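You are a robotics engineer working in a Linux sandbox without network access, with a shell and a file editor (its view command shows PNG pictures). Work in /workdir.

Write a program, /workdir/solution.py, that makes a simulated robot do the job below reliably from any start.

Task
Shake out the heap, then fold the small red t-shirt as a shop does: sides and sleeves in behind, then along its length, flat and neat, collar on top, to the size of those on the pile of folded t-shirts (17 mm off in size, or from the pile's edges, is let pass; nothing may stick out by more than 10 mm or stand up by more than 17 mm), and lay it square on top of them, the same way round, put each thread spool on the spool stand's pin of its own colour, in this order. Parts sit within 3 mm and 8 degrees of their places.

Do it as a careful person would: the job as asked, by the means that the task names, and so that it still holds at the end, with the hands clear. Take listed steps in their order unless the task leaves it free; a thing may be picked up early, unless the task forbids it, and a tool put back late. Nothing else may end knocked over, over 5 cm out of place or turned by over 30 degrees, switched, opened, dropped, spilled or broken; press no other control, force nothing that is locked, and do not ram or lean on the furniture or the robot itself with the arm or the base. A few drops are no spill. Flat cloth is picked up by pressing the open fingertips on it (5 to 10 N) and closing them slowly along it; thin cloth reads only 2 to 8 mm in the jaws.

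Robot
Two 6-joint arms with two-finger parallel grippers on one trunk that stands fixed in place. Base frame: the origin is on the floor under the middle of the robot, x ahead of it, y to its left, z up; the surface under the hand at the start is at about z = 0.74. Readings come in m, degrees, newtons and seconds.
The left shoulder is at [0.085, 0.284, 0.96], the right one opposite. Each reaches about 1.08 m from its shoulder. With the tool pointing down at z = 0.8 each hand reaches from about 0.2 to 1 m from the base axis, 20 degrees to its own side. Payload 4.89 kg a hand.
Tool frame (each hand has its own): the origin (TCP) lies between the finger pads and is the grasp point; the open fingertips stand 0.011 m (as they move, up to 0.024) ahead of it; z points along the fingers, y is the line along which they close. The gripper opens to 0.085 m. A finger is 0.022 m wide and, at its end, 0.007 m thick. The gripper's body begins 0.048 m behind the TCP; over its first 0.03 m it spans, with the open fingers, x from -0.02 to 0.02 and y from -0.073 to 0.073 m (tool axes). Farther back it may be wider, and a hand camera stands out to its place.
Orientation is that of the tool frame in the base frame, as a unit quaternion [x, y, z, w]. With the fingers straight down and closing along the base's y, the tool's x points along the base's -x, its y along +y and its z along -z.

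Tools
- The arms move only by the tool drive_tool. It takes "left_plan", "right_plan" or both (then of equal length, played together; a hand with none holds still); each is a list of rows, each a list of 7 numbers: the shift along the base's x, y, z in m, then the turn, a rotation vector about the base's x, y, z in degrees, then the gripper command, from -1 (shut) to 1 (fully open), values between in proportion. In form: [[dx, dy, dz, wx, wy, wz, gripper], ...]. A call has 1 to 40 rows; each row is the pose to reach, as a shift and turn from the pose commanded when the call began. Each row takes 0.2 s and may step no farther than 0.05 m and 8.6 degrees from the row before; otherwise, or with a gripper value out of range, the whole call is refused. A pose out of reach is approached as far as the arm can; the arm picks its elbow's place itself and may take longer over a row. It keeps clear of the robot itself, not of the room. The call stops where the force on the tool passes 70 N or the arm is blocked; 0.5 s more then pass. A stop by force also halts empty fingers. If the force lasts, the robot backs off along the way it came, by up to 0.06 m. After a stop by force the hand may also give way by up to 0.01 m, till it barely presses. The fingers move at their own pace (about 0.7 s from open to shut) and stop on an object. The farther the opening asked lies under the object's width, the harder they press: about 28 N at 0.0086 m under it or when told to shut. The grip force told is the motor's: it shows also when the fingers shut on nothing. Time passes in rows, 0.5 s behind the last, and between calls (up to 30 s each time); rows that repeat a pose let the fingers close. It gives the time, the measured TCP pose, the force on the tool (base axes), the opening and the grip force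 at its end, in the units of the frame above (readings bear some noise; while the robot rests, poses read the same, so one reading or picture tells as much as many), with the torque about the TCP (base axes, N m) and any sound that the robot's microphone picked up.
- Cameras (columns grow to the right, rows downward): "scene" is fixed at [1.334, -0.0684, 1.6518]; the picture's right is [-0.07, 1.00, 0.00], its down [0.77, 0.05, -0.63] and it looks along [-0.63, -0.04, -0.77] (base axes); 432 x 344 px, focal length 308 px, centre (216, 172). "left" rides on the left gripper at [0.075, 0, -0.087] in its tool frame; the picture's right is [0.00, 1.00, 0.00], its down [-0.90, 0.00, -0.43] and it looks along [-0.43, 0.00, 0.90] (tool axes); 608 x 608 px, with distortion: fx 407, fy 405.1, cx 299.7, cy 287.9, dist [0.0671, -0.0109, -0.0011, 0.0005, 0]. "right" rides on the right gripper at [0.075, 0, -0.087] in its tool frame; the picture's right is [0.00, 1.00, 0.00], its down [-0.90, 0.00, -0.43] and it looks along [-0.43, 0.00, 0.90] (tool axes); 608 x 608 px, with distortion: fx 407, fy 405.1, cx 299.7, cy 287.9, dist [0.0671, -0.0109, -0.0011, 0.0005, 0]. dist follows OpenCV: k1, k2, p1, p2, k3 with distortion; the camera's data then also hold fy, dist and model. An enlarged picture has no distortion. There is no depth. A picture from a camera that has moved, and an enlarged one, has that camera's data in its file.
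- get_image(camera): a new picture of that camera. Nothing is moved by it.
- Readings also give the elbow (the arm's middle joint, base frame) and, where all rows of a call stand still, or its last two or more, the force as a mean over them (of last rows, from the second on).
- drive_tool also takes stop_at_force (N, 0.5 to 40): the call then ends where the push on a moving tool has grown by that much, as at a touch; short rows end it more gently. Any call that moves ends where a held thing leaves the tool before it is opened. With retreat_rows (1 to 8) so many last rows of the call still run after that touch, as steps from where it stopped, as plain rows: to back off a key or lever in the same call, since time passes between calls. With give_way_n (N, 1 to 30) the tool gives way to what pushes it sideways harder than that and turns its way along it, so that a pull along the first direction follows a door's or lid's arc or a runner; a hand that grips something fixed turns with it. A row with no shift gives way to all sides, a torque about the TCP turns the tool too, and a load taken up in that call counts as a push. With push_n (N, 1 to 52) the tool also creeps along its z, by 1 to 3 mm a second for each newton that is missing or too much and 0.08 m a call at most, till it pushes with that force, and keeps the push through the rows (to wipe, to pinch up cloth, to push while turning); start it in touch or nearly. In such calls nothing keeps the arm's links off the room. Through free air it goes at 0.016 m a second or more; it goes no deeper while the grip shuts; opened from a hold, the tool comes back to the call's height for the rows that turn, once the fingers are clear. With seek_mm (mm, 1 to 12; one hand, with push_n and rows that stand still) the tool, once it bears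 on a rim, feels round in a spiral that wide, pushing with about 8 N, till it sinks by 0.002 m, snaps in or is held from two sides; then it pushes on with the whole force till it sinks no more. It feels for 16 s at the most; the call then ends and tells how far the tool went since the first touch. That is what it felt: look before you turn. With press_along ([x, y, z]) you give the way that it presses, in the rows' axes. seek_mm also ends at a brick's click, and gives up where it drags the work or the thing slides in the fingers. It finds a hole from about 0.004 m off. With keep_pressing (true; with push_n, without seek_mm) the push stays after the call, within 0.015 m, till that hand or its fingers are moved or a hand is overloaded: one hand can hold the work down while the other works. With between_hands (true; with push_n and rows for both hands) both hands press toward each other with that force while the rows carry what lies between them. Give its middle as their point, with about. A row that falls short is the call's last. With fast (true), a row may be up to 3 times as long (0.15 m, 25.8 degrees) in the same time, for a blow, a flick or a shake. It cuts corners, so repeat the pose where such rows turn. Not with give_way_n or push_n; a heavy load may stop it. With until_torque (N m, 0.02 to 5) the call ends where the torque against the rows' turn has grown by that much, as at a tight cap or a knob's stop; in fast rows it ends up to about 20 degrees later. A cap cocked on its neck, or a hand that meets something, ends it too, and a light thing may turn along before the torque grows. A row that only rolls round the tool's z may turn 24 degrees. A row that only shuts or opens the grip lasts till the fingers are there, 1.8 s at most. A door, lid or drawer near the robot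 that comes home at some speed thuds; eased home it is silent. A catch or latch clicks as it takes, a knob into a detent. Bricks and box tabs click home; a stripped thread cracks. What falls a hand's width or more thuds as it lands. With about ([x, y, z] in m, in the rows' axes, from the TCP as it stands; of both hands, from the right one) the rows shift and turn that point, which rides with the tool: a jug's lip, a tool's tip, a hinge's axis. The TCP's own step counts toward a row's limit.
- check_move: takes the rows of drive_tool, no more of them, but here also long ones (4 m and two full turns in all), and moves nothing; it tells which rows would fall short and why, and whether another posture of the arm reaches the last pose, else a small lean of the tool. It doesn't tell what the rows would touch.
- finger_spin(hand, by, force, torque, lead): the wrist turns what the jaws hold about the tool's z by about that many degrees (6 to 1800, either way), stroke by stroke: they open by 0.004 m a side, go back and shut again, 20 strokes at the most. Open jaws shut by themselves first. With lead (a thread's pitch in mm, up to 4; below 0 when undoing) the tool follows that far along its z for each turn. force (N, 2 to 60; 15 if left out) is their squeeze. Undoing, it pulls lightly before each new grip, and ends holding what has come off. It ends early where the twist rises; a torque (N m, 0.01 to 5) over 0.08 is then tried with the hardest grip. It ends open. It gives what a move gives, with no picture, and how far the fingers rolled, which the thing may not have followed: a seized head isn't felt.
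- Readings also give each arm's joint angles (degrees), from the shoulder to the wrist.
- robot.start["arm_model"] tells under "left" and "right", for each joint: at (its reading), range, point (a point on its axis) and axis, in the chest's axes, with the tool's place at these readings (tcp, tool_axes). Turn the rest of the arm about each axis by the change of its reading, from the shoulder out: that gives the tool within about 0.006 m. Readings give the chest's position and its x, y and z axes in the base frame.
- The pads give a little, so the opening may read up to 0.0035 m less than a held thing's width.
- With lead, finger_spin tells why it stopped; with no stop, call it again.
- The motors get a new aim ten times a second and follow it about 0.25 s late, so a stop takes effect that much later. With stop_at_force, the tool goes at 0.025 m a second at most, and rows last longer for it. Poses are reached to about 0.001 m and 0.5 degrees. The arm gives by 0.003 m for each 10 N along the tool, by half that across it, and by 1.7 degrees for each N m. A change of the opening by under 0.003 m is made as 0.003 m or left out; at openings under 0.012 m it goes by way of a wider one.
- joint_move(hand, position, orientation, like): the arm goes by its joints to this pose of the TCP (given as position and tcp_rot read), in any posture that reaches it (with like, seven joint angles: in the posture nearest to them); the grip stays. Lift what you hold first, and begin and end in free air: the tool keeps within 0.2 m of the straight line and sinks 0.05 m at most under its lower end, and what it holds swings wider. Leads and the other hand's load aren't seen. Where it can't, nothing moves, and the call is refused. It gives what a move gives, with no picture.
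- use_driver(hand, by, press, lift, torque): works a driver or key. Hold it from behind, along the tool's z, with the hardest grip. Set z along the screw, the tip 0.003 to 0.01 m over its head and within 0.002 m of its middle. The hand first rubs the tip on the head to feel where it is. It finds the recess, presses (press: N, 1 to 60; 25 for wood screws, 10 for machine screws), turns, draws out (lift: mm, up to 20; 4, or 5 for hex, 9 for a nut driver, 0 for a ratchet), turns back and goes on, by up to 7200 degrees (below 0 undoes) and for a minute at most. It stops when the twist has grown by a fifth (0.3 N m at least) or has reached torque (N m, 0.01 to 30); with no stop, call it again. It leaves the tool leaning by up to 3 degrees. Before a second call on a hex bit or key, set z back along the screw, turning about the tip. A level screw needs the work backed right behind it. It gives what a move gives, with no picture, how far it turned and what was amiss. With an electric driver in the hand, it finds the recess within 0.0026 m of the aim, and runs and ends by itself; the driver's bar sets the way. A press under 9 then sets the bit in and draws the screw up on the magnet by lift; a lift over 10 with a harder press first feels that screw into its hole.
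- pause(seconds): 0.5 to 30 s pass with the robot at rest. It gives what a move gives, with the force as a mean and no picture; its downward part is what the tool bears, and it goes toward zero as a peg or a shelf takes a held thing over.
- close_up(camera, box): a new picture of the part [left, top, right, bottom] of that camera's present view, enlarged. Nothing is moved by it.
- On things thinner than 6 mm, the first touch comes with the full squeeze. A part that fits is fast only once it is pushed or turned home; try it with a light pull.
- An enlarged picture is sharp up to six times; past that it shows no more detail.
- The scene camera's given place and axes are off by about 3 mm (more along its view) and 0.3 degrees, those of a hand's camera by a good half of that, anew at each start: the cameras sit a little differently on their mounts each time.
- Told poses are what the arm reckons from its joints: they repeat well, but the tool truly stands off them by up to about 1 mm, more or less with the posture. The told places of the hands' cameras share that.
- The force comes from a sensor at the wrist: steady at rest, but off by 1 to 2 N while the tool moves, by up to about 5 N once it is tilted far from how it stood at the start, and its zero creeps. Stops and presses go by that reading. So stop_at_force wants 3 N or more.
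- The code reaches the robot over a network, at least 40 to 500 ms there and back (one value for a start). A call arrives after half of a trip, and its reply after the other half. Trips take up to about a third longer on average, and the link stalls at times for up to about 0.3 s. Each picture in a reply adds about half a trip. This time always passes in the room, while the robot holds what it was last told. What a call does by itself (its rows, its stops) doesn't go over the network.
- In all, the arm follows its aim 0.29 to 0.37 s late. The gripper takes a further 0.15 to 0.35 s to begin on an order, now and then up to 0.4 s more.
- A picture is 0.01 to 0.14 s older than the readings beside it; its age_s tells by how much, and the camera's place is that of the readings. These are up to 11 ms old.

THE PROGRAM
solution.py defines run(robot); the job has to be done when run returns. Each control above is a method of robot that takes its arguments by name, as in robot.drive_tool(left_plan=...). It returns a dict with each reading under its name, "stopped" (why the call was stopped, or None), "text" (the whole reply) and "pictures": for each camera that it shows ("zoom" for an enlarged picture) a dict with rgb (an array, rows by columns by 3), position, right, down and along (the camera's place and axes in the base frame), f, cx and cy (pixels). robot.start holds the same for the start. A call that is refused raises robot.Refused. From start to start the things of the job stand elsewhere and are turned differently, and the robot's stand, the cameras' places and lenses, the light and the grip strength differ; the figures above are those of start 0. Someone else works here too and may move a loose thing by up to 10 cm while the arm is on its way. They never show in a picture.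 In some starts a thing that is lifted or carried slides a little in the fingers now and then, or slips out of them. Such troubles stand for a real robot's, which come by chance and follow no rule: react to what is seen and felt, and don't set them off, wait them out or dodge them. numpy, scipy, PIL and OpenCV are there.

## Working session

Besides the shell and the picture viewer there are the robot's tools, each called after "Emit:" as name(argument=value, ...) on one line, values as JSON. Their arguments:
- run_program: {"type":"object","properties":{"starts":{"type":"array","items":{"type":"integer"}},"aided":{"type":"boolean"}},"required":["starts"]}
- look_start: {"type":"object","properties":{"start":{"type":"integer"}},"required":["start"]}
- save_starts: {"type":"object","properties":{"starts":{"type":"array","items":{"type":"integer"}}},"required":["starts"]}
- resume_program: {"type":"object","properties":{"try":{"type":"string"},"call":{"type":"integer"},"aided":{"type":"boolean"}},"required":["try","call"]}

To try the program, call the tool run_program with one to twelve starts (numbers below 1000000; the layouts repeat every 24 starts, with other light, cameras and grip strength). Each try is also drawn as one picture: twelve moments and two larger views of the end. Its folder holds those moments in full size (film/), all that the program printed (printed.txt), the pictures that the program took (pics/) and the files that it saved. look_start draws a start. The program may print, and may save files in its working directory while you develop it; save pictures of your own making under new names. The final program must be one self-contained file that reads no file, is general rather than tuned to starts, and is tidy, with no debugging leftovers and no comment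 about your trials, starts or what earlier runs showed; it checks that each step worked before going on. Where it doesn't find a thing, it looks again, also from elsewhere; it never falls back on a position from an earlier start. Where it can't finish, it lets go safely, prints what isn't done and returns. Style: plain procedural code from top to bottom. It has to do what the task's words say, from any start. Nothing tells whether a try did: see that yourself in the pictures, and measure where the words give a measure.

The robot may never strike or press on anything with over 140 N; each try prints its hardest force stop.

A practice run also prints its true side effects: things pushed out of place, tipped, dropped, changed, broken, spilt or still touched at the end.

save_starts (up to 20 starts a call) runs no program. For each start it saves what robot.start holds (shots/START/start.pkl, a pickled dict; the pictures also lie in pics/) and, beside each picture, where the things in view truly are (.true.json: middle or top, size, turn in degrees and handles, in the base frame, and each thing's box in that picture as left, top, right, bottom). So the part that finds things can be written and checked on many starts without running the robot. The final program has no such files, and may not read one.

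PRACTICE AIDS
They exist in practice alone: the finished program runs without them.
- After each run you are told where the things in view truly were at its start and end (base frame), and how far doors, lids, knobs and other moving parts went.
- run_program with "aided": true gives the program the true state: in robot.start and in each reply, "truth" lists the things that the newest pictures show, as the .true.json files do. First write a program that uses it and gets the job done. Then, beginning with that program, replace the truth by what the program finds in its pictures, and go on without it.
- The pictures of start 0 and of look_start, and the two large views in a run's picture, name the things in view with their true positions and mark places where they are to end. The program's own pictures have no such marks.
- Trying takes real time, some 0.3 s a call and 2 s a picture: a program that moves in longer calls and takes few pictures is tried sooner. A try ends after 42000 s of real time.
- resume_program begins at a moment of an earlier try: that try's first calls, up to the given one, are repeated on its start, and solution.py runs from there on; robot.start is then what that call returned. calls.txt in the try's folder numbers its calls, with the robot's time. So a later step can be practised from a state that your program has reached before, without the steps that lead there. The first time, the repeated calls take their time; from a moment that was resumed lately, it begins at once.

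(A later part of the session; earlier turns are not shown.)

View /workdir/view/m.png

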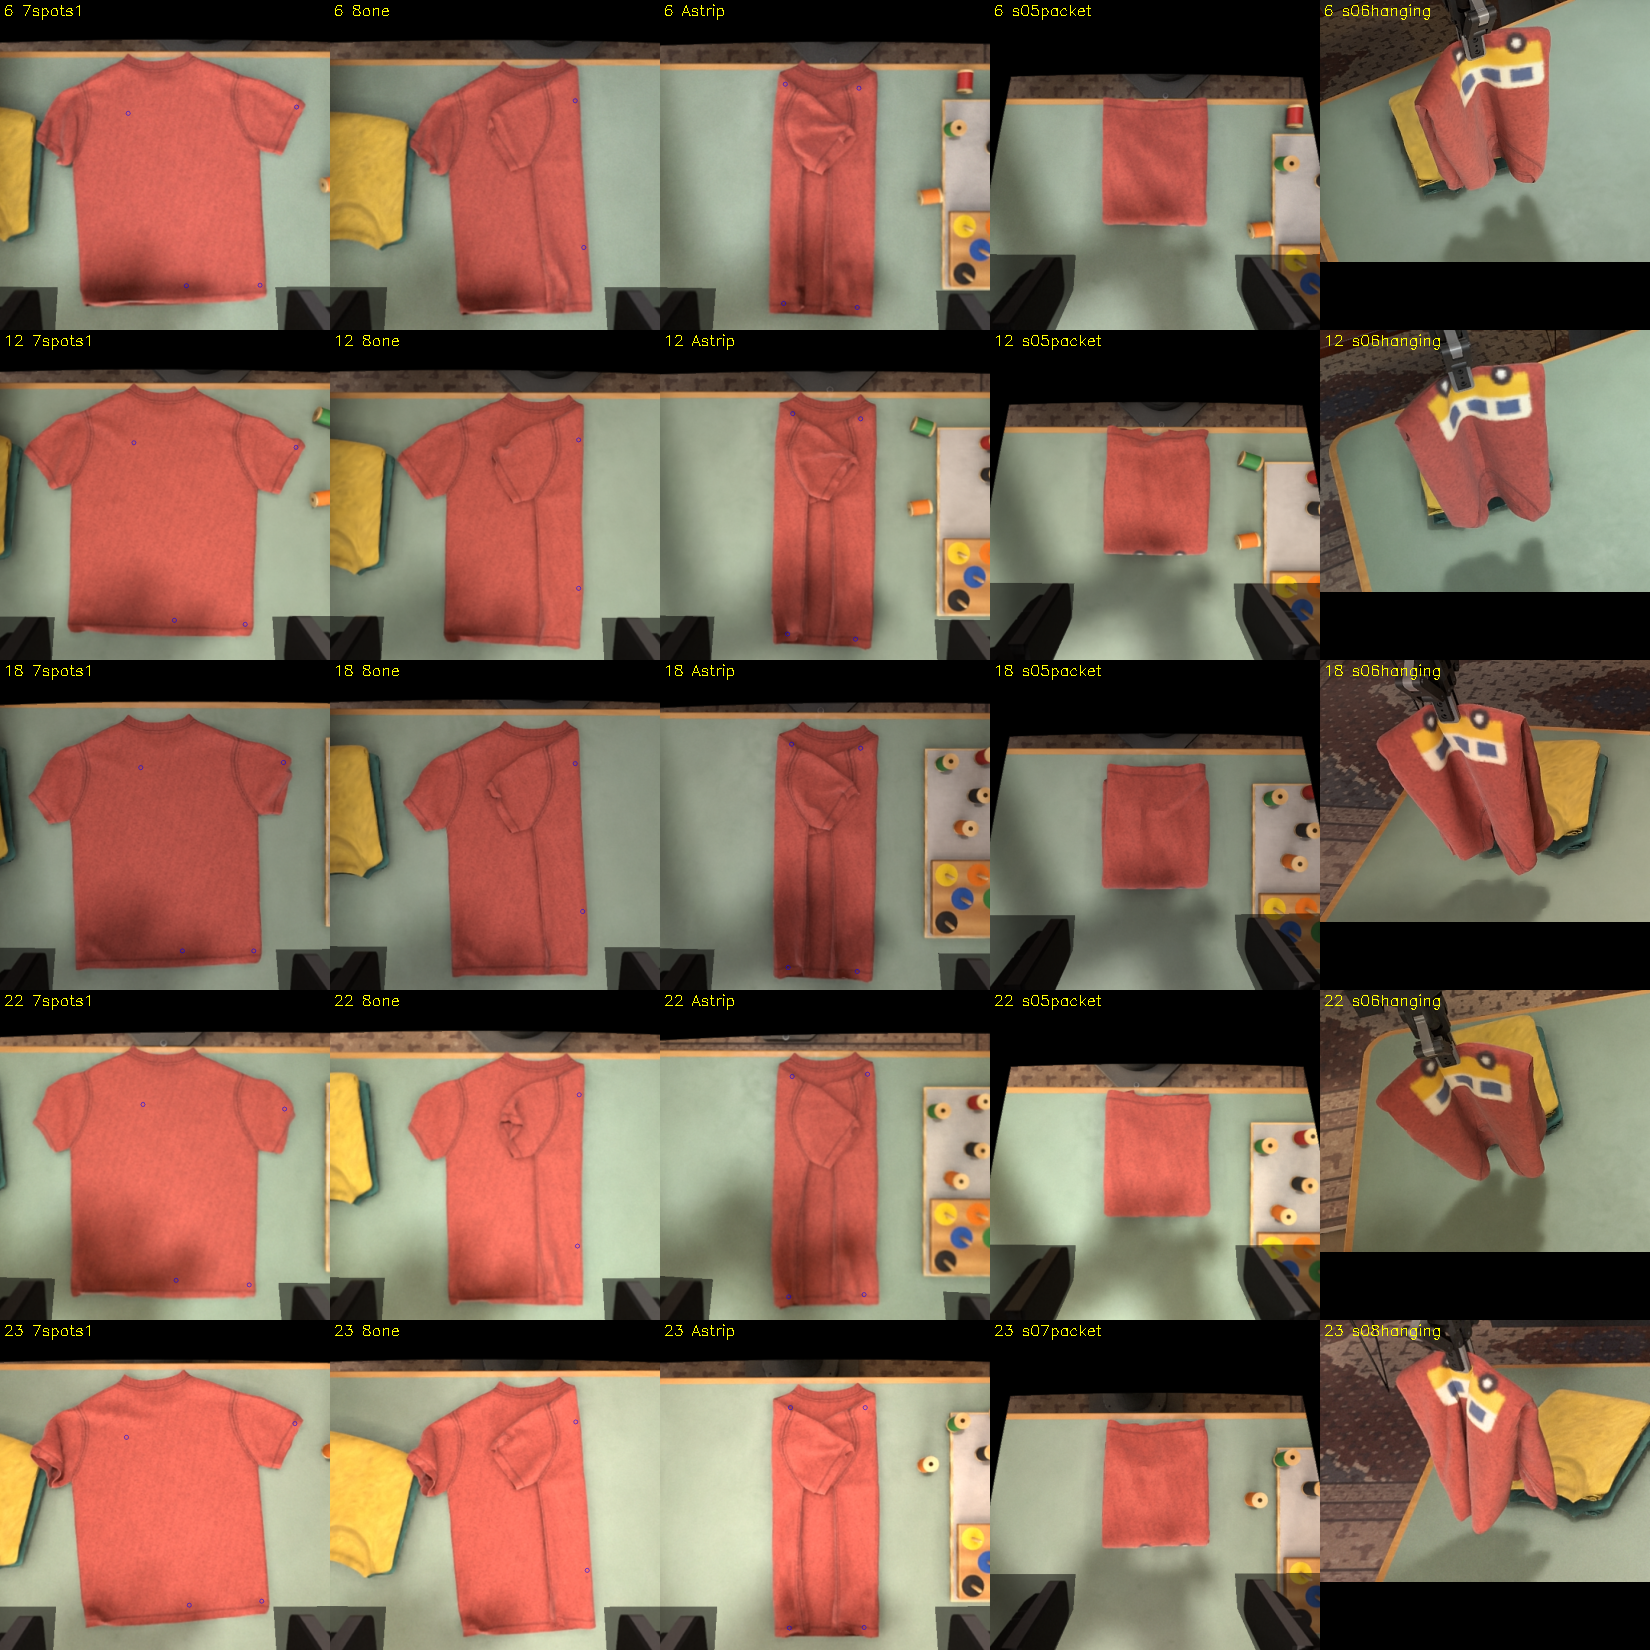

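```bash
cd /workdir; wc -l dev/p?.py dev/harness.py solution.py; cat dev/p0.py
```

```text
   274 dev/p0.py
   189 dev/p1.py
   511 dev/p2.py
   127 dev/p3.py
   219 dev/p4.py
    27 dev/p5.py
   116 dev/harness.py
  1464 solution.py
  2927 total
"""Shake out, fold and stack the red t-shirt, then put the thread spools on their pins."""
import cv2
import numpy as np
from scipy.optimize import linear_sum_assignment
from scipy.spatial.transform import Rotation

HANDS = ("left", "right")
SIDE = {"left": 1, "right": -1}
TABLE = 0.74
PILE = 0.782  # height of the top of the folded shirts
OPEN = 0.085
CAMERA = np.array([0.075, 0.0, -0.087])  # place of a hand's camera in the tool frame

robot = None
aim = {}  # hand -> commanded pose: x, y, z, yaw, lean along x, lean along y, opening
base = {}  # hand -> foot of the arm
camera_shift = {}  # hand -> measured correction of its camera's place, in the tool frame
reading = {}  # the newest reply


class Stuck(Exception):
    """A step could not be done."""


class Spoiled(Stuck):
    """The shirt did not come to lie as it should."""


# ---------------------------------------------------------------- poses and reach

def unit(v):
    v = np.asarray(v, float)
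    return v / max(np.linalg.norm(v), 1e-9)


def along(degrees):
    return np.array([np.cos(np.radians(degrees)), np.sin(np.radians(degrees))])


def bearing(v):
    return float(np.degrees(np.arctan2(v[1], v[0])))


def wrap(degrees, period=360):
    return (degrees + period / 2) % period - period / 2


def pose(xy, z, yaw=0.0, lean=(0.0, 0.0), width=OPEN):
    """Fingers down, turned by yaw, their tips swung by lean (degrees towards x and y)."""
    return np.array([xy[0], xy[1], z, yaw, lean[0], lean[1], width], float)


def moved(p, dx=0.0, dy=0.0, dz=0.0, width=None):
    p = p + np.array([dx, dy, dz, 0, 0, 0, 0])
    if width is not None:
        p[6] = width
    return p


def rotation(p):
    lean = Rotation.from_rotvec([p[5], -p[4], 0], degrees=True)
    return lean * Rotation.from_euler("z", p[3], degrees=True) * Rotation.from_quat([0, 1, 0, 0])


def fingers(p):
    return rotation(p).apply([0, 0, 1])


def tip_length(width):
    """How far the fingertips stand ahead of the TCP at this opening."""
    return 0.024 - 0.05715 + np.sqrt(0.05715 ** 2 - (width / 2 - 0.0055) ** 2)


def tips_at(xy, z, yaw=0.0, lean=(0.0, 0.0), width=0.0):
    """The pose with the lowest edge of the fingertips at height z over xy."""
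    p = pose(xy, z + 0.011 * np.sin(np.radians(np.hypot(*lean))), yaw, lean, width)
    p[:3] -= fingers(p) * tip_length(width)
    return p


def measured(hand):
    """The pose that the hand reports, with its yaw counted on from the commanded one."""
    turn = Rotation.from_quat(reading[hand + "_tcp_rot"])
    z = turn.apply([0, 0, 1])
    lean = unit(z[:2]) * np.degrees(np.arccos(np.clip(-z[2], -1, 1)))
    place = reading[hand + "_position"]
    p = pose(place, place[2], 0, lean, reading[hand + "_width"])
    upright = Rotation.from_rotvec([-lean[1], lean[0], 0], degrees=True) * turn
    before = aim[hand][3] if hand in aim else 0.0
    p[3] = before + wrap(bearing(-upright.apply([1, 0, 0])) - before)
    return p


def reachable(hand, p):
    """Whether the arm (elbow up, 0.425 and 0.392 m long) takes this pose with some room to spare."""
    z = fingers(p)
    wrist = p[:3] - 0.242 * z - base[hand]
    radius = np.hypot(*wrist[:2])
    if radius < 0.22:
        return False
    heading = bearing(wrist) + SIDE[hand] * np.degrees(np.arcsin(0.134 / radius))
    across = np.append(along(heading + 90), 0)
    forearm_end = wrist - 0.1 * unit(np.cross(z, across)) + SIDE[hand] * 0.134 * across
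    return 0.175 < np.linalg.norm(forearm_end) < 0.8 and abs(p[3] - heading) < 168


# ---------------------------------------------------------------- moving

def note(reply):
    reading.clear()
    reading.update(reply)
    return reply


def force(hand):
    return np.array(reading[hand + "_contact_force"], float)


def line(start, end, step=0.045, rows=1):
    """Rows from one pose to another; step is in metres a row."""
    turn = abs(end[3] - start[3]) + np.linalg.norm(end[4:6] - start[4:6])
    rows = max(rows, int(np.ceil(np.linalg.norm(end[:3] - start[:3]) / step)), int(np.ceil(turn / 8.2)))
    return [start + (end - start) * k / rows for k in range(1, rows + 1)]


def route(hand, poses, step=0.045):
    rows = []
    for p in poses:
        rows += line(rows[-1] if rows else aim[hand], p, step)
    return rows


def play(tracks, **options):
    """Play rows (hand -> list of poses) together. Tells whether they ran to their end."""
    count = max(len(rows) for rows in tracks.values())
    for first in range(0, count, 40):
        plans = {}
        for hand, rows in tracks.items():
            rows = (list(rows) + [rows[-1]] * count)[first:min(first + 40, count)]
            back = rotation(aim[hand]).inv()
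            plans[hand + "_plan"] = [
                [float(v) for v in (*(p[:3] - aim[hand][:3]), *(rotation(p) * back).as_rotvec(degrees=True),
                                    np.clip(2 * p[6] / OPEN - 1, -1, 1))] for p in rows]
            aim[hand] = rows[-1].copy()
        note(robot.drive_tool(**plans, **options))
        whole = not reading["stopped"]
        for hand in tracks:
            now = measured(hand)
            now[:3] -= 0.00045 * force(hand) * (np.linalg.norm(force(hand)) > 3)
            off = np.linalg.norm(now[:3] - aim[hand][:3])
            askew = np.degrees((rotation(now) * rotation(aim[hand]).inv()).magnitude())
            if off > 0.012 or askew > 4:
                whole = False
            if not whole or "push_n" in options or (off > 0.002 and np.linalg.norm(force(hand)) < 3):
                aim[hand][:3] = now[:3]
            if askew > 1 and not whole:
                aim[hand][3:6] = now[3:6]
        if not whole:
            return False
    return True


def move(goals, step=0.045, rows=1, **options):
    """Move the hands (hand -> pose) in straight lines, arriving together."""
    rows = max(len(line(aim[hand], p, step, rows)) for hand, p in goals.items())
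    return play({hand: line(aim[hand], p, step, rows) for hand, p in goals.items()}, **options)


# ---------------------------------------------------------------- seeing

def project(pic, points):
    """Pixels at which a picture shows these points."""
    d = np.asarray(points, float) - pic["position"]
    depth = np.maximum(d @ pic["along"], 1e-3)
    x, y = np.clip(d @ pic["right"] / depth, -1.5, 1.5), np.clip(d @ pic["down"] / depth, -1.5, 1.5)
    if pic.get("dist") is not None:
        k1, k2, p1, p2, k3 = pic["dist"]
        r2 = x * x + y * y
        k = 1 + r2 * (k1 + r2 * (k2 + r2 * k3))
        x, y = x * k + 2 * p1 * x * y + p2 * (r2 + 2 * x * x), y * k + p1 * (r2 + 2 * y * y) + 2 * p2 * x * y
    return np.stack([pic["cx"] + pic["f"] * x, pic["cy"] + pic.get("fy", pic["f"]) * y], -1)


def top_view(pic, centre, half, z=TABLE, res=0.001, hand=True):
    """The picture laid on the level plane at z. Rows run along x, columns along y."""
    origin = np.asarray(centre[:2], float) - half
    steps = [np.arange(int(2 * h / res)) * res for h in np.broadcast_to(half, 2)]
    xy = np.stack(np.meshgrid(*steps, indexing="ij"), -1) + origin
    uv = project(pic, np.dstack([xy, np.full(xy.shape[:2], z)])).astype(np.float32)
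    rows, columns = pic["rgb"].shape[:2]
    seen = (uv[..., 0] > 1) & (uv[..., 0] < columns - 2) & (uv[..., 1] > 1) & (uv[..., 1] < rows - 2)
    if hand:  # the open fingers hide the lower corners
        x, y = (uv[..., 0] - pic["cx"]) / pic["f"], (uv[..., 1] - pic["cy"]) / pic["f"]
        seen &= (y < 0.14) | ((np.abs(x) < 0.325 + 0.42 * np.maximum(y - 0.27, 0)) & (y < 0.68))
    rgb = cv2.remap(pic["rgb"], uv[..., 0], uv[..., 1], cv2.INTER_LINEAR)
    return {"rgb": rgb, "seen": seen, "xy": xy, "origin": origin, "res": res, "pic": pic}


def tints(rgb):
    """Redness, yellowness and brightness, the first two free of shading."""
    c = cv2.GaussianBlur(rgb.astype(np.float32), (0, 0), 0.8) + 6
    return np.log(c[..., 0] / c[..., 1]), np.log(c[..., 1] / c[..., 2]), c.max(-1)


def table_mask(view):
    red, yellow, bright = tints(view["rgb"])
    return (red > -0.3) & (red < 0.16) & (yellow > 0.02) & (yellow < 0.4) & (bright > 55) & view["seen"]


def red_mask(view):
    red, yellow, bright = tints(view["rgb"])
    return (red > 0.28) & (yellow < 0.2 + 0.3 * red) & (bright > 45) & view["seen"]


def yellow_mask(view):
    red, yellow, bright = tints(view["rgb"])
    return (yellow > 0.48) & (red > 0.02) & (red < 0.1 + 0.4 * yellow) & (bright > 60) & view["seen"]


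def disc(radius):
    return cv2.getStructuringElement(cv2.MORPH_ELLIPSE, (2 * int(radius) + 1,) * 2)


def largest(mask, view, neck=0.004):
    """The largest patch of a mask with its holes filled; bridges thinner than twice neck are cut."""
    mask = cv2.morphologyEx(mask.astype(np.uint8), cv2.MORPH_OPEN, disc(neck / view["res"]))
    contours = cv2.findContours(mask, cv2.RETR_EXTERNAL, cv2.CHAIN_APPROX_NONE)[0]
    patch = np.zeros_like(mask)
    if contours:
        cv2.drawContours(patch, [max(contours, key=cv2.contourArea)], 0, 1, -1)
    return patch > 0


def outline(mask, view):
    contour = max(cv2.findContours(mask.astype(np.uint8), cv2.RETR_EXTERNAL, cv2.CHAIN_APPROX_NONE)[0], key=len)
    return contour[:, 0, ::-1] * view["res"] + view["origin"]


def area(mask, view):
    return mask.sum() * view["res"] ** 2


def picture(camera):
    pic = dict(robot.get_image(camera=camera)["pictures"][camera])
    if camera in camera_shift:
        pic["position"] = pic["position"] + rotation(aim[camera]).apply(camera_shift[camera])
    return pic


def viewing(hand, xy, height, yaw=0.0):
    """A pose whose camera sees xy from that height, as nearly from above as the arm can."""
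    outward = unit(np.asarray(xy[:2]) - base[hand][:2])
    for slant in sorted(range(-40, 60, 2), key=abs):
        p = pose(xy, TABLE + height, yaw, slant * outward - 12.5 * along(yaw))
        p[:2] -= outward * height * np.tan(np.radians(slant))
        p[:3] -= rotation(p).apply(CAMERA)
        if reachable(hand, p):
            return p
    raise Stuck("a place on the table is out of the cameras' reach")


def look(hand, xy, height, yaw=0.0):
    move({hand: viewing(hand, xy, height, yaw)})
    return picture(hand)


def calibrate(hand, xy, height, locate):
    """Correct a camera's place: seen from two opposite turns of the wrist, its error changes sign."""
    pics = [look(hand, xy, height, SIDE[hand] * yaw) for yaw in (90, -90)]
    places = [locate(pic) for pic in pics]
    if places[0] is not None and places[1] is not None and np.linalg.norm(places[0] - places[1]) < 0.02:
        shift = rotation(aim[hand]).inv().apply([*(places[0] - places[1]) / 2, 0])
        camera_shift[hand] = camera_shift.get(hand, 0) + shift
    return pics
```

```bash
cd /workdir; cat dev/p2.py
```

```text
# ---------------------------------------------------------------- handling cloth

def reaching(hand, xy, z, yaw, width):
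    """Tips at xy, z with this yaw or near it, leaning about the closing line as far as the reach takes."""
    for turn in sorted(range(-90, 91, 10), key=abs):
        for lean in sorted(range(-32, 51, 2), key=abs):
            p = tips_at(xy, z, yaw + turn, -lean * along(yaw + turn), width)
            if reachable(hand, p) and reachable(hand, moved(p, dz=0.05)):
                return p
    raise Spoiled("the shirt lies out of the %s hand's reach" % hand)


def in_reach(hand, xy, z, yaw, lean=(0.0, 0.0), width=0.0):
    """Tips at xy, z, swung outward or inward as far as the reach takes."""
    outward = unit(np.asarray(xy) - base[hand][:2])
    for extra in sorted(range(-50, 90), key=abs):
        p = tips_at(xy, z, yaw, np.asarray(lean) + extra * outward, width)
        if reachable(hand, p):
            return p
    return tips_at(xy, z, yaw, lean, width)


def tips(hand):
    return aim[hand][:3] + fingers(aim[hand]) * tip_length(aim[hand][6])


def together(paths, longest=0.048, **options):
    """Play paths (hand -> equally many poses) so that the hands pass their poses at the same time."""
    tracks = {hand: [] for hand in paths}
    for poses in zip(*paths.values()):
        starts = [tracks[hand][-1] if tracks[hand] else aim[hand] for hand in paths]
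        rows = max(len(line(a, b, longest)) for a, b in zip(starts, poses))
        for hand, a, b in zip(paths, starts, poses):
            tracks[hand] += line(a, b, longest, rows)
    return play(tracks, **options)


def expect(condition, complaint):
    if not condition:
        raise Spoiled(complaint)


def has_cloth(hand):
    return 0.001 < reading[hand + "_width"] < 0.02


def pinch(spots, middle, rise=0.08):
    """Press the open fingertips on the cloth (hand -> pose) and shut them. A miss is tried nearer its middle."""
    move({hand: moved(p, dz=rise) for hand, p in spots.items()})
    for _ in range(3):
        play({hand: route(hand, [moved(p, dz=0.03), moved(p, dz=0.012)]) + [moved(p, dz=0.004), p] for hand, p in spots.items()})
        tracks = {}
        for hand, p in spots.items():
            shut = moved(p, width=0.0)
            shut[:3] -= fingers(p) * (tip_length(0.0) - tip_length(p[6]) + 0.001)
            tracks[hand] = line(aim[hand], shut, rows=2)
        play(tracks)
        log("held", {h: (reading[h + "_width"], reading[h + "_contact_force"][2]) for h in spots})
        spots = {hand: moved(p, *0.005 * unit(middle - p[:2]), -0.0007) for hand, p in spots.items() if not has_cloth(hand)}
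        if not spots:
            return
    raise Spoiled("the fingers did not get hold of the shirt")


def carry(paths, longest=0.048, **options):
    """Move the hands that hold the shirt, and see that they still do."""
    together(paths, longest, **options)
    expect(all(has_cloth(hand) for hand in paths), "the shirt slipped out of the fingers")


def let_go(hands):
    together({hand: [aim[hand], moved(aim[hand], width=0.03), moved(aim[hand], dz=0.1, width=0.03)] for hand in hands})


def set_down(room):
    """Lay down in the lane what the hands still hold in the air, and open them."""
    x, y = room["collar"]
    holding = [hand for hand in HANDS if has_cloth(hand) and tips(hand)[2] > TABLE + 0.1]
    empty = [hand for hand in HANDS if hand not in holding]
    if empty:
        let_go(empty)
        move({hand: room["rest"][hand] for hand in empty})
    if holding:
        aside = {hand: y + SIDE[hand] * 0.1 * (len(holding) - 1) for hand in holding}
        together({hand: [in_reach(hand, xy, TABLE + height, aim[hand][3]) for xy, height in
                         ((tips(hand)[:2], 0.5), ((x + 0.3, aside[hand]), 0.4), ((x + 0.05, aside[hand]), 0.02))] for hand in holding})
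        let_go(holding)


def wipe_off(way, reach=0.03):
    """Open both hands a little and draw them off along way, over the edge that they held."""
    paths = {}
    for hand in HANDS:
        p, off, z = aim[hand], tips(hand)[:2] + reach * np.asarray(way), tips(hand)[2]
        paths[hand] = [moved(p, width=0.016), in_reach(hand, off, z - 0.002, p[3], p[4:6] * 0.8, 0.016),
                       in_reach(hand, off, z + 0.06, p[3], p[4:6] * 0.6, 0.016)]
    together(paths)


def abreast(y, stations):
    """Paths of both hands side by side, closing along x. A station is x, height, gap and lean."""
    return {hand: [in_reach(hand, (x, y + SIDE[hand] * gap / 2), TABLE + height, -90 * SIDE[hand], (lean, 0))
                   for x, height, gap, lean in stations] for hand in HANDS}


def turning(hand, grip, start, end, height, t, lean):
    """The pose at share t of a fold that carries the cloth from start over to end."""
    slack = 1 - 0.13 * np.sin(np.pi * t) ** 0.5 * (1 + 0.4 * np.sin(2 * np.pi * t) ** 2)
    xy = (start + end) / 2 + (start - end) / 2 * np.cos(np.pi * t) * slack
    z = TABLE + 0.003 + np.linalg.norm(end - start) / 2 * np.sin(np.pi * t) * slack + height * t
    return in_reach(hand, xy, z, grip[3], grip[4:6] * (1 - t) + lean)


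# ---------------------------------------------------------------- shaking the shirt out

def drag_out(room, shirt):
    """Draw the shirt into the lane by one of its tips, so that both hands reach it."""
    tip = inside(shirt, far_tips(shirt)["left"])
    yaw = bearing(tip - base["right"][:2])
    pinch({"right": reaching("right", tip, TABLE + 0.002, yaw, 0.035)}, shirt["points"].mean(0), 0.14)
    goal = np.array([min(room["near"] + 0.40, 0.85), room["collar"][1] + 0.10])
    halfway = (tip[0] - 0.02, min(tip[1] + 0.18, goal[1]))
    carry({"right": [moved(aim["right"], dz=0.015), in_reach("right", halfway, TABLE + 0.02, yaw), in_reach("right", goal, TABLE + 0.01, yaw)]})
    let_go(["right"])
    return look_at_shirt(room, goal + [0.04, -0.11], 0.40)


def on_pile(room, points, margin):
    pile = room["stack"]
    offset = points - pile["centre"]
    return (np.abs(offset @ pile["u"]) < pile["length"] / 2 + margin) & (np.abs(offset @ pile["v"]) < pile["width"] / 2 + margin)


def take_off_pile(room):
    """Lift the shirt off the pile by its collar end, so that it falls open, and lay it in the lane."""
    pile, (x, y) = room["stack"], room["collar"]
    points = look_at_shirt(room, pile["centre"], 0.44, PILE + 0.012)["points"]
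    spot = points[np.linalg.norm(points - pile["centre"] - 0.075 * pile["u"], axis=1).argmin()]
    yaw = wrap(bearing(pile["u"]), 180)
    pinch({"right": reaching("right", spot, PILE + V.get("off", 0.008), yaw, 0.03)}, pile["centre"])
    over = min(x + 0.3, 0.8)
    stations = [(spot - 0.08 * pile["u"], 0.2), (pile["centre"], 0.5), ((over, y), 0.5)]
    carry({"right": [in_reach("right", xy, TABLE + height, yaw) for xy, height in stations]})
    peek(count("hang"), (over, y, 1.0), 0.35)
    carry({"right": [in_reach("right", xy, TABLE + height, yaw) for xy, height in (((x + 0.4, y), 0.38), ((x + 0.02, y), 0.015))]})
    let_go(["right"])
    return look_at_shirt(room, (x + 0.18, y))


def take_up(shirt, spots, z, width):
    """Pinch the shirt at two spots (by hand), closing across the line between them. Tells their distance."""
    v = spots["left"] - spots["right"]
    pinch({hand: reaching(hand, spots[hand], z, bearing(-SIDE[hand] * v), width) for hand in HANDS}, shirt["points"].mean(0), 0.14)
    return np.linalg.norm(v)


def stretch(x, y, height, widest):
    """Draw the hands apart till the cloth between them is taut. Tells their distance."""
    together(abreast(y, [(x, height, widest, 0)]), 0.01, stop_at_force=3.5)
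    return tips("left")[1] - tips("right")[1] - 0.012


def shake_out(room, shirt, corners):
    """Lift the shirt by two corners (by hand), shake it and lay it down with the held edge nearest."""
    x, y = room["collar"]
    spots = {hand: inside(shirt, tip) for hand, tip in corners.items()}
    keep(count("shake"), shirt, list(spots.values()))
    gap = min(take_up(shirt, spots, TABLE + 0.002, 0.035), 0.44)
    over = min(x + 0.3, 0.8)
    carry({hand: [moved(aim[hand], dz=0.04)] + path for hand, path in abreast(y, [(over, 0.35, gap, 0)]).items()})
    gap = stretch(over, y, 0.35, 0.47)
    log("stretched", gap)
    beats = [(0.04, 0.04), (-0.04, -0.02)] * 2 + [(0.0, 0.0)]
    carry(abreast(y, [(over + dx, 0.35 + dz, gap, 0) for dx, dz in beats]), 0.14, fast=True)
    narrow = min(gap, 2 * (room["left"] - y) - 0.07, 2 * (y - room["right"]) - 0.02)
    carry(abreast(y, [(x + 0.35, 0.31, gap, 0), (x + 0.31, 0.285, gap, 0)] +
                  [(x + 0.26 - 0.23 * t, 0.26 - 0.25 * t, gap if t < 0.6 else narrow, 0) for t in np.linspace(0, 1, 6)]))
    let_go(HANDS)
    return look_at_shirt(room, (x + 0.17, y), 0.5)


def lay_flat(room, shirt, corners):
    """Lift the shirt by the corners of its hem (by hand) and draw it down flat, the collar nearest."""
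    x, y = room["collar"]
    v = unit(corners["left"] - corners["right"])
    inward = left_of(v) * np.sign(left_of(v) @ (shirt["points"].mean(0) - corners["left"]))
    spots = {hand: corners[hand] - 0.022 * SIDE[hand] * v + 0.01 * inward for hand in HANDS}
    keep(count("hem"), shirt, list(spots.values()))
    log("hem width", np.linalg.norm(corners["left"] - corners["right"]), "area", shirt["area"], "print", shirt["print"])
    gap = min(take_up(shirt, spots, TABLE + 0.001, 0.03) + 0.003, 0.3)
    carry(abreast(y, [(x + 0.2, 0.2, gap, 0), (x + 0.05, 0.43, gap, 0)]))
    start, height = (room["near"] - 0.06, 0.27) if room["near"] > 0.37 else (0.24, 0.385)  # past the table's edge if it can
    carry(abreast(y, [(start, 0.43, gap, 0), (start, height, gap, 0)]))
    end = x + 0.407
    carry(abreast(y, [(start + (end - start) * min(1, 1.1 * t - 0.1 * t ** 4), 0.012 + (height - 0.012) * (1 - t) * (1 + 0.35 * t), gap, -30 * t)
                      for t in np.linspace(0, 1, 7)[1:]]), 0.14, fast=True)
    wipe_off((1, 0))
    return look_at_shirt(room, (x + 0.18, y))


def sleeve_spans(shape):
    return [SIDE[hand] * (shape["cuff"][hand] - shape["collar"]) @ shape["v"] for hand in HANDS]


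def lies_flat(shirt):
    """Whether the shirt lies spread out on its face, the collar nearest."""
    if shirt["area"] < 0.128 or shirt["print"] is not None:
        return False
    shape = measure(shirt)
    log("flat?", np.round([shirt["area"], shape["length"], shape["width"], bearing(shape["u"]), bearing(shape["across"]) - 90, *sleeve_spans(shape)], 3))
    return (abs(shape["length"] - 0.44) < 0.025 and abs(shape["width"] - 0.323) < 0.016 and shape["u"][0] > 0.97
            and abs(shape["across"] @ shape["u"]) < 0.15 and min(sleeve_spans(shape)) > 0.17)


def ends_of(shirt, way):
    """The corners of the edge that lies this way, by hand, such that the shirt lies ahead of the hands."""
    return {hand: corner(shirt, way - SIDE[hand] * left_of(way)) for hand in HANDS}


def hem_corners(shirt):
    """The corners of the hem by hand, if it lies open such that the shirt can be laid on its face; else None."""
    if shirt["area"] < 0.085 or (shirt["print"] is not None and shirt["print"][0] > 0.3):
        return None
    if shirt["print"] is None:
        far = {"edge": shirt["edge"][shirt["edge"][:, 0] > shirt["edge"][:, 0].max() - 0.1]}
        corners = {hand: corner(far, [1, SIDE[hand]]) for hand in HANDS}
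    else:
        corners = ends_of(shirt, shirt["print"])
    return corners if abs(np.linalg.norm(corners["left"] - corners["right"]) - 0.317) < 0.026 else None


def loose_corners(shirt):
    """Two corners to shake the shirt by: those that hung lowest, or a side's if it has to be turned round."""
    to_hem = shirt["print"]
    if shirt["area"] > 0.085 and to_hem is not None and to_hem[0] > 0.3:
        pair = list(ends_of(shirt, left_of(to_hem) * (1 if to_hem[1] > 0 else -1)).values())
    else:
        pair = [corner(shirt, [1, side]) for side in (0.7, -0.7)]
    if np.linalg.norm(pair[0] - pair[1]) < 0.17:
        pair[1] = shirt["edge"][np.linalg.norm(shirt["edge"] - pair[0], axis=1).argmax()]
    return dict(zip(HANDS, sorted(pair, key=lambda tip: -tip[1])))


def open_up(room, shirt, last):
    """One step from however the shirt lies towards lying flat. Tells how it then lies, and what was done."""
    if on_pile(room, shirt["points"], -0.02).mean() > 0.2:
        return take_off_pile(room), "hung"
    hem = hem_corners(shirt) if last != "laid" else None
    corners = hem or (far_tips(shirt) if last == "dragged" else loose_corners(shirt))
    beside = shirt["points"][:, 1].mean() < room["right"] + 0.05 or on_pile(room, np.array(list(corners.values())), 0.02).any()
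    if last is None or (beside and last != "dragged"):
        return drag_out(room, shirt), "dragged"
    if hem:
        return lay_flat(room, shirt, hem), "laid"
    return shake_out(room, shirt, corners), "hung"


def spread(room, shirt, last):
    """Shake the shirt out till it lies flat on its face."""
    for _ in range(V.get("steps", 24)):
        try:
            shirt, last = open_up(room, shirt, last)
        except Spoiled:
            log("SPOILED in spread", __import__("sys").exc_info()[1])
            set_down(room)
            shirt, last = look_at_shirt(room, room["collar"] + [0.2, 0]), None
        if lies_flat(shirt):
            keep(count("flat"), shirt)
            return shirt
    keep(count("notflat"), shirt)
    raise Stuck("the shirt could not be spread out")


def free_sleeves(room, shirt):
    """Lift the shoulders till the sleeves hang free, and lay them down again."""
    shape = measure(shirt)
    u, v, edge = shape["u"], shape["v"], shirt["edge"] - shape["collar"]
    spots = {}
    for hand in HANDS:
        shoulder = edge[np.abs(edge @ v - 0.16 * SIDE[hand]) < 0.004]
        spots[hand] = shape["collar"] + shoulder[(shoulder @ u).argmin()] + 0.009 * u
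    grips = {hand: reaching(hand, spots[hand], TABLE + 0.001, bearing(u) - 90 * SIDE[hand], 0.03) for hand in HANDS}
    pinch(grips, shirt["points"].mean(0), 0.1)
    up = [(0.04, 0.06, 0), (0.12, 0.15, 0), (0.21, 0.2, 0), (0.19, 0.17, 0)]
    down = [(0.15, 0.135, 0), (0.11, 0.095, 4), (0.07, 0.06, 18), (0.03, 0.03, 32), (-0.008, 0.012, 36)]
    carry({hand: [in_reach(hand, spots[hand] + ahead * u + 0.003 * SIDE[hand] * v, TABLE + height, grips[hand][3], lean * u)
                  for ahead, height, lean in up + down] for hand in HANDS})
    wipe_off(-u)
    return look_at_shirt(room, shape["collar"] + 0.18 * u)


# ---------------------------------------------------------------- folding

def fold_side(room, shirt, own, width):
    """Fold one side in, the own hand at the hem and the other at the sleeve."""
    side, other = SIDE[own], HANDS[own == "left"]
    shape = measure(shirt)
    u, v, across = shape["u"], shape["v"], shape["across"]
    log("shape", own, np.round([shape["length"], shape["width"], bearing(u), bearing(across) - 90, shirt["area"]], 4), "collar", np.round(shape["collar"] - room["collar"], 3), "cuff", {h: np.round([(c - shape["collar"]) @ u, (c - shape["collar"]) @ v], 3).tolist() for h, c in shape["cuff"].items()})
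    crease = shape["collar"] + (width / 2 - 0.003) * v
    if own == "right":
        crease, u = straight(np.array([side_point(shirt, shape, 1, a) for a in np.linspace(0.05, shape["length"] - 0.05, 30)]))
        u = u * np.sign(u[0])
        v = left_of(u)
        crease = crease - (width + 0.008) * v
    across = along(bearing(v) + np.clip(bearing(across) - bearing(v), -7, 7))
    starts = {other: shape["cuff"][own] + 0.005 * u - side * 0.014 * v, own: shape["hem"][own] - 0.018 * u - side * 0.008 * v}
    ends = {hand: p - 2 * ((p - crease) @ v) / (across @ v) * across for hand, p in starts.items()}
    ends[own] = ends[own] - 0.004 * u
    keep("7spots%d" % side, shirt, [*starts.values(), *ends.values()])
    grips = {hand: reaching(hand, p, TABLE + 0.001, bearing(u), 0.028) for hand, p in starts.items()}
    height = {other: 0.013 if own == "left" else 0.02, own: 0.013}
    at = lambda hand, t, lean: turning(hand, grips[hand], starts[hand], ends[hand], height[hand], t, side * lean * v)
    middle = shirt["points"].mean(0)
    move({other: moved(grips[other], dz=0.08), own: pose(starts[own] + side * 0.16 * v - 0.08 * u, 1.0)})
    pinch({other: grips[other]}, middle)
    carry({other: [at(other, 0.05, 5), in_reach(other, starts[other] - side * 0.05 * v, TABLE + 0.05, grips[other][3], side * 32 * v)]})
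    pinch({own: grips[own]}, middle, 0.06)
    shares = np.linspace(0, 1, 10)[1:]
    paths = {own: [at(own, t, 38 * t) for t in shares], other: [at(other, max(t, 0.2), 32 + 6 * t) for t in shares]}
    paths[other][0] = (aim[other] + paths[other][1]) / 2
    carry(paths)
    wipe_off(-side * v)
    move({hand: in_reach(hand, tips(hand)[:2] + (hand == own) * side * 0.2 * v, 0.92, aim[hand][3]) for hand in HANDS})
    return look_at_shirt(room, crease + (shape["collar"] + 0.18 * u - crease) @ u * u - side * (0.16 if own == "left" else 0.09) * v)


def draw_left(room, shirt):
    """Draw the shirt to the left by its folded edge: it comes square, and its right sleeve pulls out."""
    shape = measure(shirt)
    u, v = shape["u"], shape["v"]
    spots = {"left": side_point(shirt, shape, 1, 0.34) - 0.008 * v, "right": side_point(shirt, shape, 1, 0.08) - 0.008 * v}
    y = min(room["left"] - 0.05, (spots["left"][1] + spots["right"][1]) / 2 + 0.12)
    log("shift", y - spots["left"][1], y - spots["right"][1])
    keep("8one", shirt, list(spots.values()))
    grips = {hand: reaching(hand, p, TABLE + 0.002, bearing(u), 0.03) for hand, p in spots.items()}
    pinch(grips, shirt["points"].mean(0))
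    carry({hand: [moved(aim[hand], dz=0.01), in_reach(hand, (spots[hand][0], y), TABLE + 0.012, grips[hand][3] - bearing(u), (0, -12))]
           for hand in HANDS})
    wipe_off((0, 1), 0.02)
    return look_at_shirt(room, (shape["collar"][0] + 0.18, y - 0.15))


def fold_length(room, strip):
    """Fold the hem up to the shoulders."""
    shape = measure(strip)
    u, v, collar = shape["u"], shape["v"], shape["collar"]
    log("strip", np.round([shape["length"], shape["width"], bearing(u), bearing(shape["across"]) - 90, strip["area"]], 4))
    starts = {hand: shape["hem"][hand] - SIDE[hand] * 0.024 * v - 0.015 * u for hand in HANDS}
    span = max((p - collar) @ u for p in starts.values()) - 0.044
    ends = {hand: p - span * u for hand, p in starts.items()}
    keep("Astrip", strip, [*starts.values(), *ends.values()])
    grips = {}
    for hand in HANDS:
        grips[hand] = reaching(hand, starts[hand], TABLE + 0.0015, bearing(u) - 90 * SIDE[hand], 0.042)
        if np.hypot(*grips[hand][4:6]) < 12:  # the wrists lean apart
            grips[hand] = tips_at(starts[hand], TABLE + 0.0005, grips[hand][3], -SIDE[hand] * 12 * v, 0.042)
    pinch(grips, strip["points"].mean(0))
    carry({hand: [turning(hand, grips[hand], starts[hand], ends[hand], 0.026, t, t * (35 * u - SIDE[hand] * 14 * v))
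                  for t in np.linspace(0, 1, 12)[1:]] for hand in HANDS})
    wipe_off(-u)
    return look_at_shirt(room, collar + 0.12 * u, 0.42, TABLE + 0.012)


def expect_strip(shirt, width, slack):
    """See that the shirt lies at its full length, this wide in the body."""
    shape = measure(shirt)
    log("strip?", np.round([shape["length"], shape["width"], width, shirt["area"]], 4))
    expect(abs(shape["length"] - 0.445) < 0.025 and abs(shape["width"] - width) < slack, "a side of the shirt is folded badly")


def fold_up(room, shirt):
    """Fold the spread shirt to the pile's size. It then lies on its face, the collar nearest."""
    pile = room["stack"]
    for _ in range(3):
        shirt = free_sleeves(room, shirt)
        keep(count("freed"), shirt)
        expect(lies_flat(shirt), "the shirt does not lie flat")
        if min(sleeve_spans(measure(shirt))) > 0.222:
            break
    half_folded = (measure(shirt)["width"] + pile["width"]) / 2
    shirt = fold_side(room, shirt, "left", pile["width"])
    expect_strip(shirt, half_folded, 0.025)
    shirt = draw_left(room, shirt)
    expect_strip(shirt, half_folded, 0.025)
    shirt = fold_side(room, shirt, "right", pile["width"])
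    expect_strip(shirt, pile["width"], 0.016)
    packet = fold_length(room, shirt)
    keep(count("packet"), packet)
    box = block(packet["edge"], np.array([-1.0, 0.0]))
    log("packet", np.round([box["length"], box["width"], wrap(bearing(box["u"]) - 180), packet["area"]], 4))
    expect(abs(box["length"] - pile["length"]) < 0.03 and abs(box["width"] - pile["width"]) < 0.03, "the fold has not the pile's size")
    return packet


# ---------------------------------------------------------------- laying it on the pile

def take_by_fold(packet):
    """Pinch the middle of the far, folded end. Tells the poses that lift the shirt till it hangs."""
    box = block(packet["edge"], np.array([-1.0, 0.0]))
    u, v = box["u"], box["v"]
    a, b = (packet["points"] - box["centre"]) @ u, (packet["points"] - box["centre"]) @ v
    spot = box["centre"] + (np.percentile(a, 0.5) + 0.015) * u + b.mean() * v
    yaw = wrap(bearing(u), 180) - 90
    grip = in_reach("right", spot, TABLE + 0.006, yaw, 22 * u, 0.055)
    grip[2] += 0.0275 * np.sin(np.radians(abs(grip[4:6] @ u))) - 0.003 - 0.011 * np.sin(np.radians(np.hypot(*grip[4:6])))
    pinch({"right": grip}, box["centre"])
    return [in_reach("right", spot + 0.05 * u, TABLE + 0.12, yaw, 15 * u), in_reach("right", spot + 0.12 * u, PILE + 0.26, yaw)]


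def lay_down(pile, lift):
    """Carry the shirt over the pile and lower it, its collar first, drawing it along the pile."""
    u = pile["u"]
    way = [(0.27, 0.26, 0)] * 3 + [(0.27, 0.215, 6), (0.22, 0.195, 12), (0.17, 0.16, 18), (0.125, 0.12, 23), (0.08, 0.075, 29),
                                   (0.04, 0.04, 35), (0.015, 0.022, 35), (0, 0.016, 35)]
    path = [in_reach("right", pile["centre"] + (ahead - 0.091) * u, PILE + height, wrap(bearing(u), 180) - 90, lean * u)
            for ahead, height, lean in way]
    carry({"right": lift + path[:3]})
    peek(count("hanging"), (*tips("right")[:2], 0.92), 0.2)
    carry({"right": path[3:]})
    p = aim["right"]
    together({"right": [moved(p, width=0.03), moved(p, *-0.035 * u, 0.006, 0.03), moved(p, *-0.05 * u, 0.08, 0.03)]})


def look_at_stack(room):
    """The shirt on the pile: its box, the areas of its creases and its print, and its outline about the pile's middle."""
    pile = room["stack"]
    shirt = look_at_shirt(room, pile["centre"], 0.44, PILE + 0.014)
    ahead = (shirt["xy"] - pile["centre"]) @ pile["u"]
    red, hull = red_mask(shirt), np.zeros(shirt["mask"].shape, np.uint8)
    cv2.fillConvexPoly(hull, cv2.convexHull(cv2.findNonZero(shirt["mask"].astype(np.uint8))), 1)
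    shade = cv2.morphologyEx(np.log(tints(shirt["rgb"])[2]), cv2.MORPH_BLACKHAT, disc(5))
    chest = (cv2.erode((red & shirt["mask"]).astype(np.uint8), disc(6)) > 0) & (np.abs(ahead) < 0.048)
    stack = block(shirt["edge"], pile["u"])
    stack.update(edge=shirt["edge"] - pile["centre"], creases=area(chest & (shade > 0.15), shirt),
                 print=area((cv2.erode(hull, disc(10)) > 0) & ~red & (ahead < 0), shirt))
    report(room, shirt, stack)
    return stack


def edges_of(pile):
    """The pile's four edges: the outward way and the distance from its middle."""
    return [(sign * pile[way], pile[size] / 2) for way, size in (("u", "length"), ("v", "width")) for sign in (1, -1)]


def expect_stacked(pile, stack, slack):
    """See that the shirt lies on the pile face up and smooth, within slack of its edges."""
    expect(stack["print"] > 0.003 and stack["creases"] < 0.00022, "the shirt does not lie smoothly on the pile")
    expect(all(abs((stack["edge"] @ way).max() - reach) < slack for way, reach in edges_of(pile)), "the shirt does not lie square on the pile")


def pat(box):
    """Press the shirt on the pile flat with the open fingertips."""
    spots = [(0.07, 0), (0.035, 0), (0, 0), (-0.04, 0), (-0.092, 0), (-0.092, 0.035), (-0.092, -0.035), (0.035, -0.033), (0.035, 0.033)]
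    path = []
    for ahead, aside in spots:
        down = in_reach("right", box["centre"] + ahead * box["u"] + aside * box["v"], PILE + 0.009, wrap(bearing(box["u"]), 180), width=OPEN)
        path += [moved(down, dz=0.07)] * 2 + [down] * 2 + [moved(down, dz=0.07)] * 2
    together({"right": path})


def nudge(pile, stack):
    """Push in the edge that overhangs the pile most, with the sides of the fingertips. Tells whether one did."""
    overhangs = []
    for way, reach in edges_of(pile):
        for station in (-0.045, 0.045) if reach < pile["length"] / 2 else (0.0,):
            out = stack["edge"][np.abs(stack["edge"] @ left_of(way) - station) < 0.055] @ way
            overhangs.append((out.max() - reach, -out.min() - reach, pile["centre"] + station * left_of(way) + reach * way, way))
    over, opposite, spot, way = max(overhangs, key=lambda o: o[0] if o[0] - o[1] > 0.008 else -1)
    if over < 0.007 or over - opposite <= 0.008:
        return False
    log("PUSH", np.round([over, opposite], 4), round(bearing(way) - bearing(pile["u"])))
    at = lambda out, z: in_reach("right", spot + (out + 0.011) * way, PILE + z, wrap(bearing(way), 180), width=OPEN)
    clear, home = over + 0.012, max(0.0, (over + opposite) / 2 - 0.002)
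    together({"right": [at(clear, 0.07), at(clear, 0.07), at(clear, 0.0)]})
    together({"right": [at(home, 0.0), at(home, 0.0), at(clear, 0.0), at(clear, 0.07)]}, 0.008)
    return True


def stack_up(room, packet):
    """Lay the folded shirt on the pile, face up, pat it flat and push it square."""
    look_at_pile(room)
    pile = room["stack"]
    lay_down(pile, take_by_fold(look_at_shirt(room, packet["points"].mean(0), 0.42, TABLE + 0.012)))
    stack = look_at_stack(room)
    expect(stack["print"] > 0.002, "the shirt did not come to lie on the pile")
    pat(stack)
    stack = look_at_stack(room)
    expect_stacked(pile, stack, 0.03)
    for _ in range(3):
        if not nudge(pile, stack):
            break
        stack = look_at_stack(room)
    peek(count("end"), (*pile["centre"], 0.79), 0.2)
    expect_stacked(pile, stack, 0.017)


def do_shirt(room):
    """Shake the shirt out, fold it and stack it. If it doesn't come out well, begin again."""
    shirt, last = look_at_shirt(room, room["heap"], 0.40), None
    for _ in range(4):
        try:
            return stack_up(room, fold_up(room, spread(room, shirt, last)))
        except Spoiled as why:
            log("SPOILED", why)
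            complaint = str(why)
            set_down(room)
            shirt, last = look_at_shirt(room, room["collar"] + [0.2, 0]), "hung"
    raise Stuck(complaint)
```

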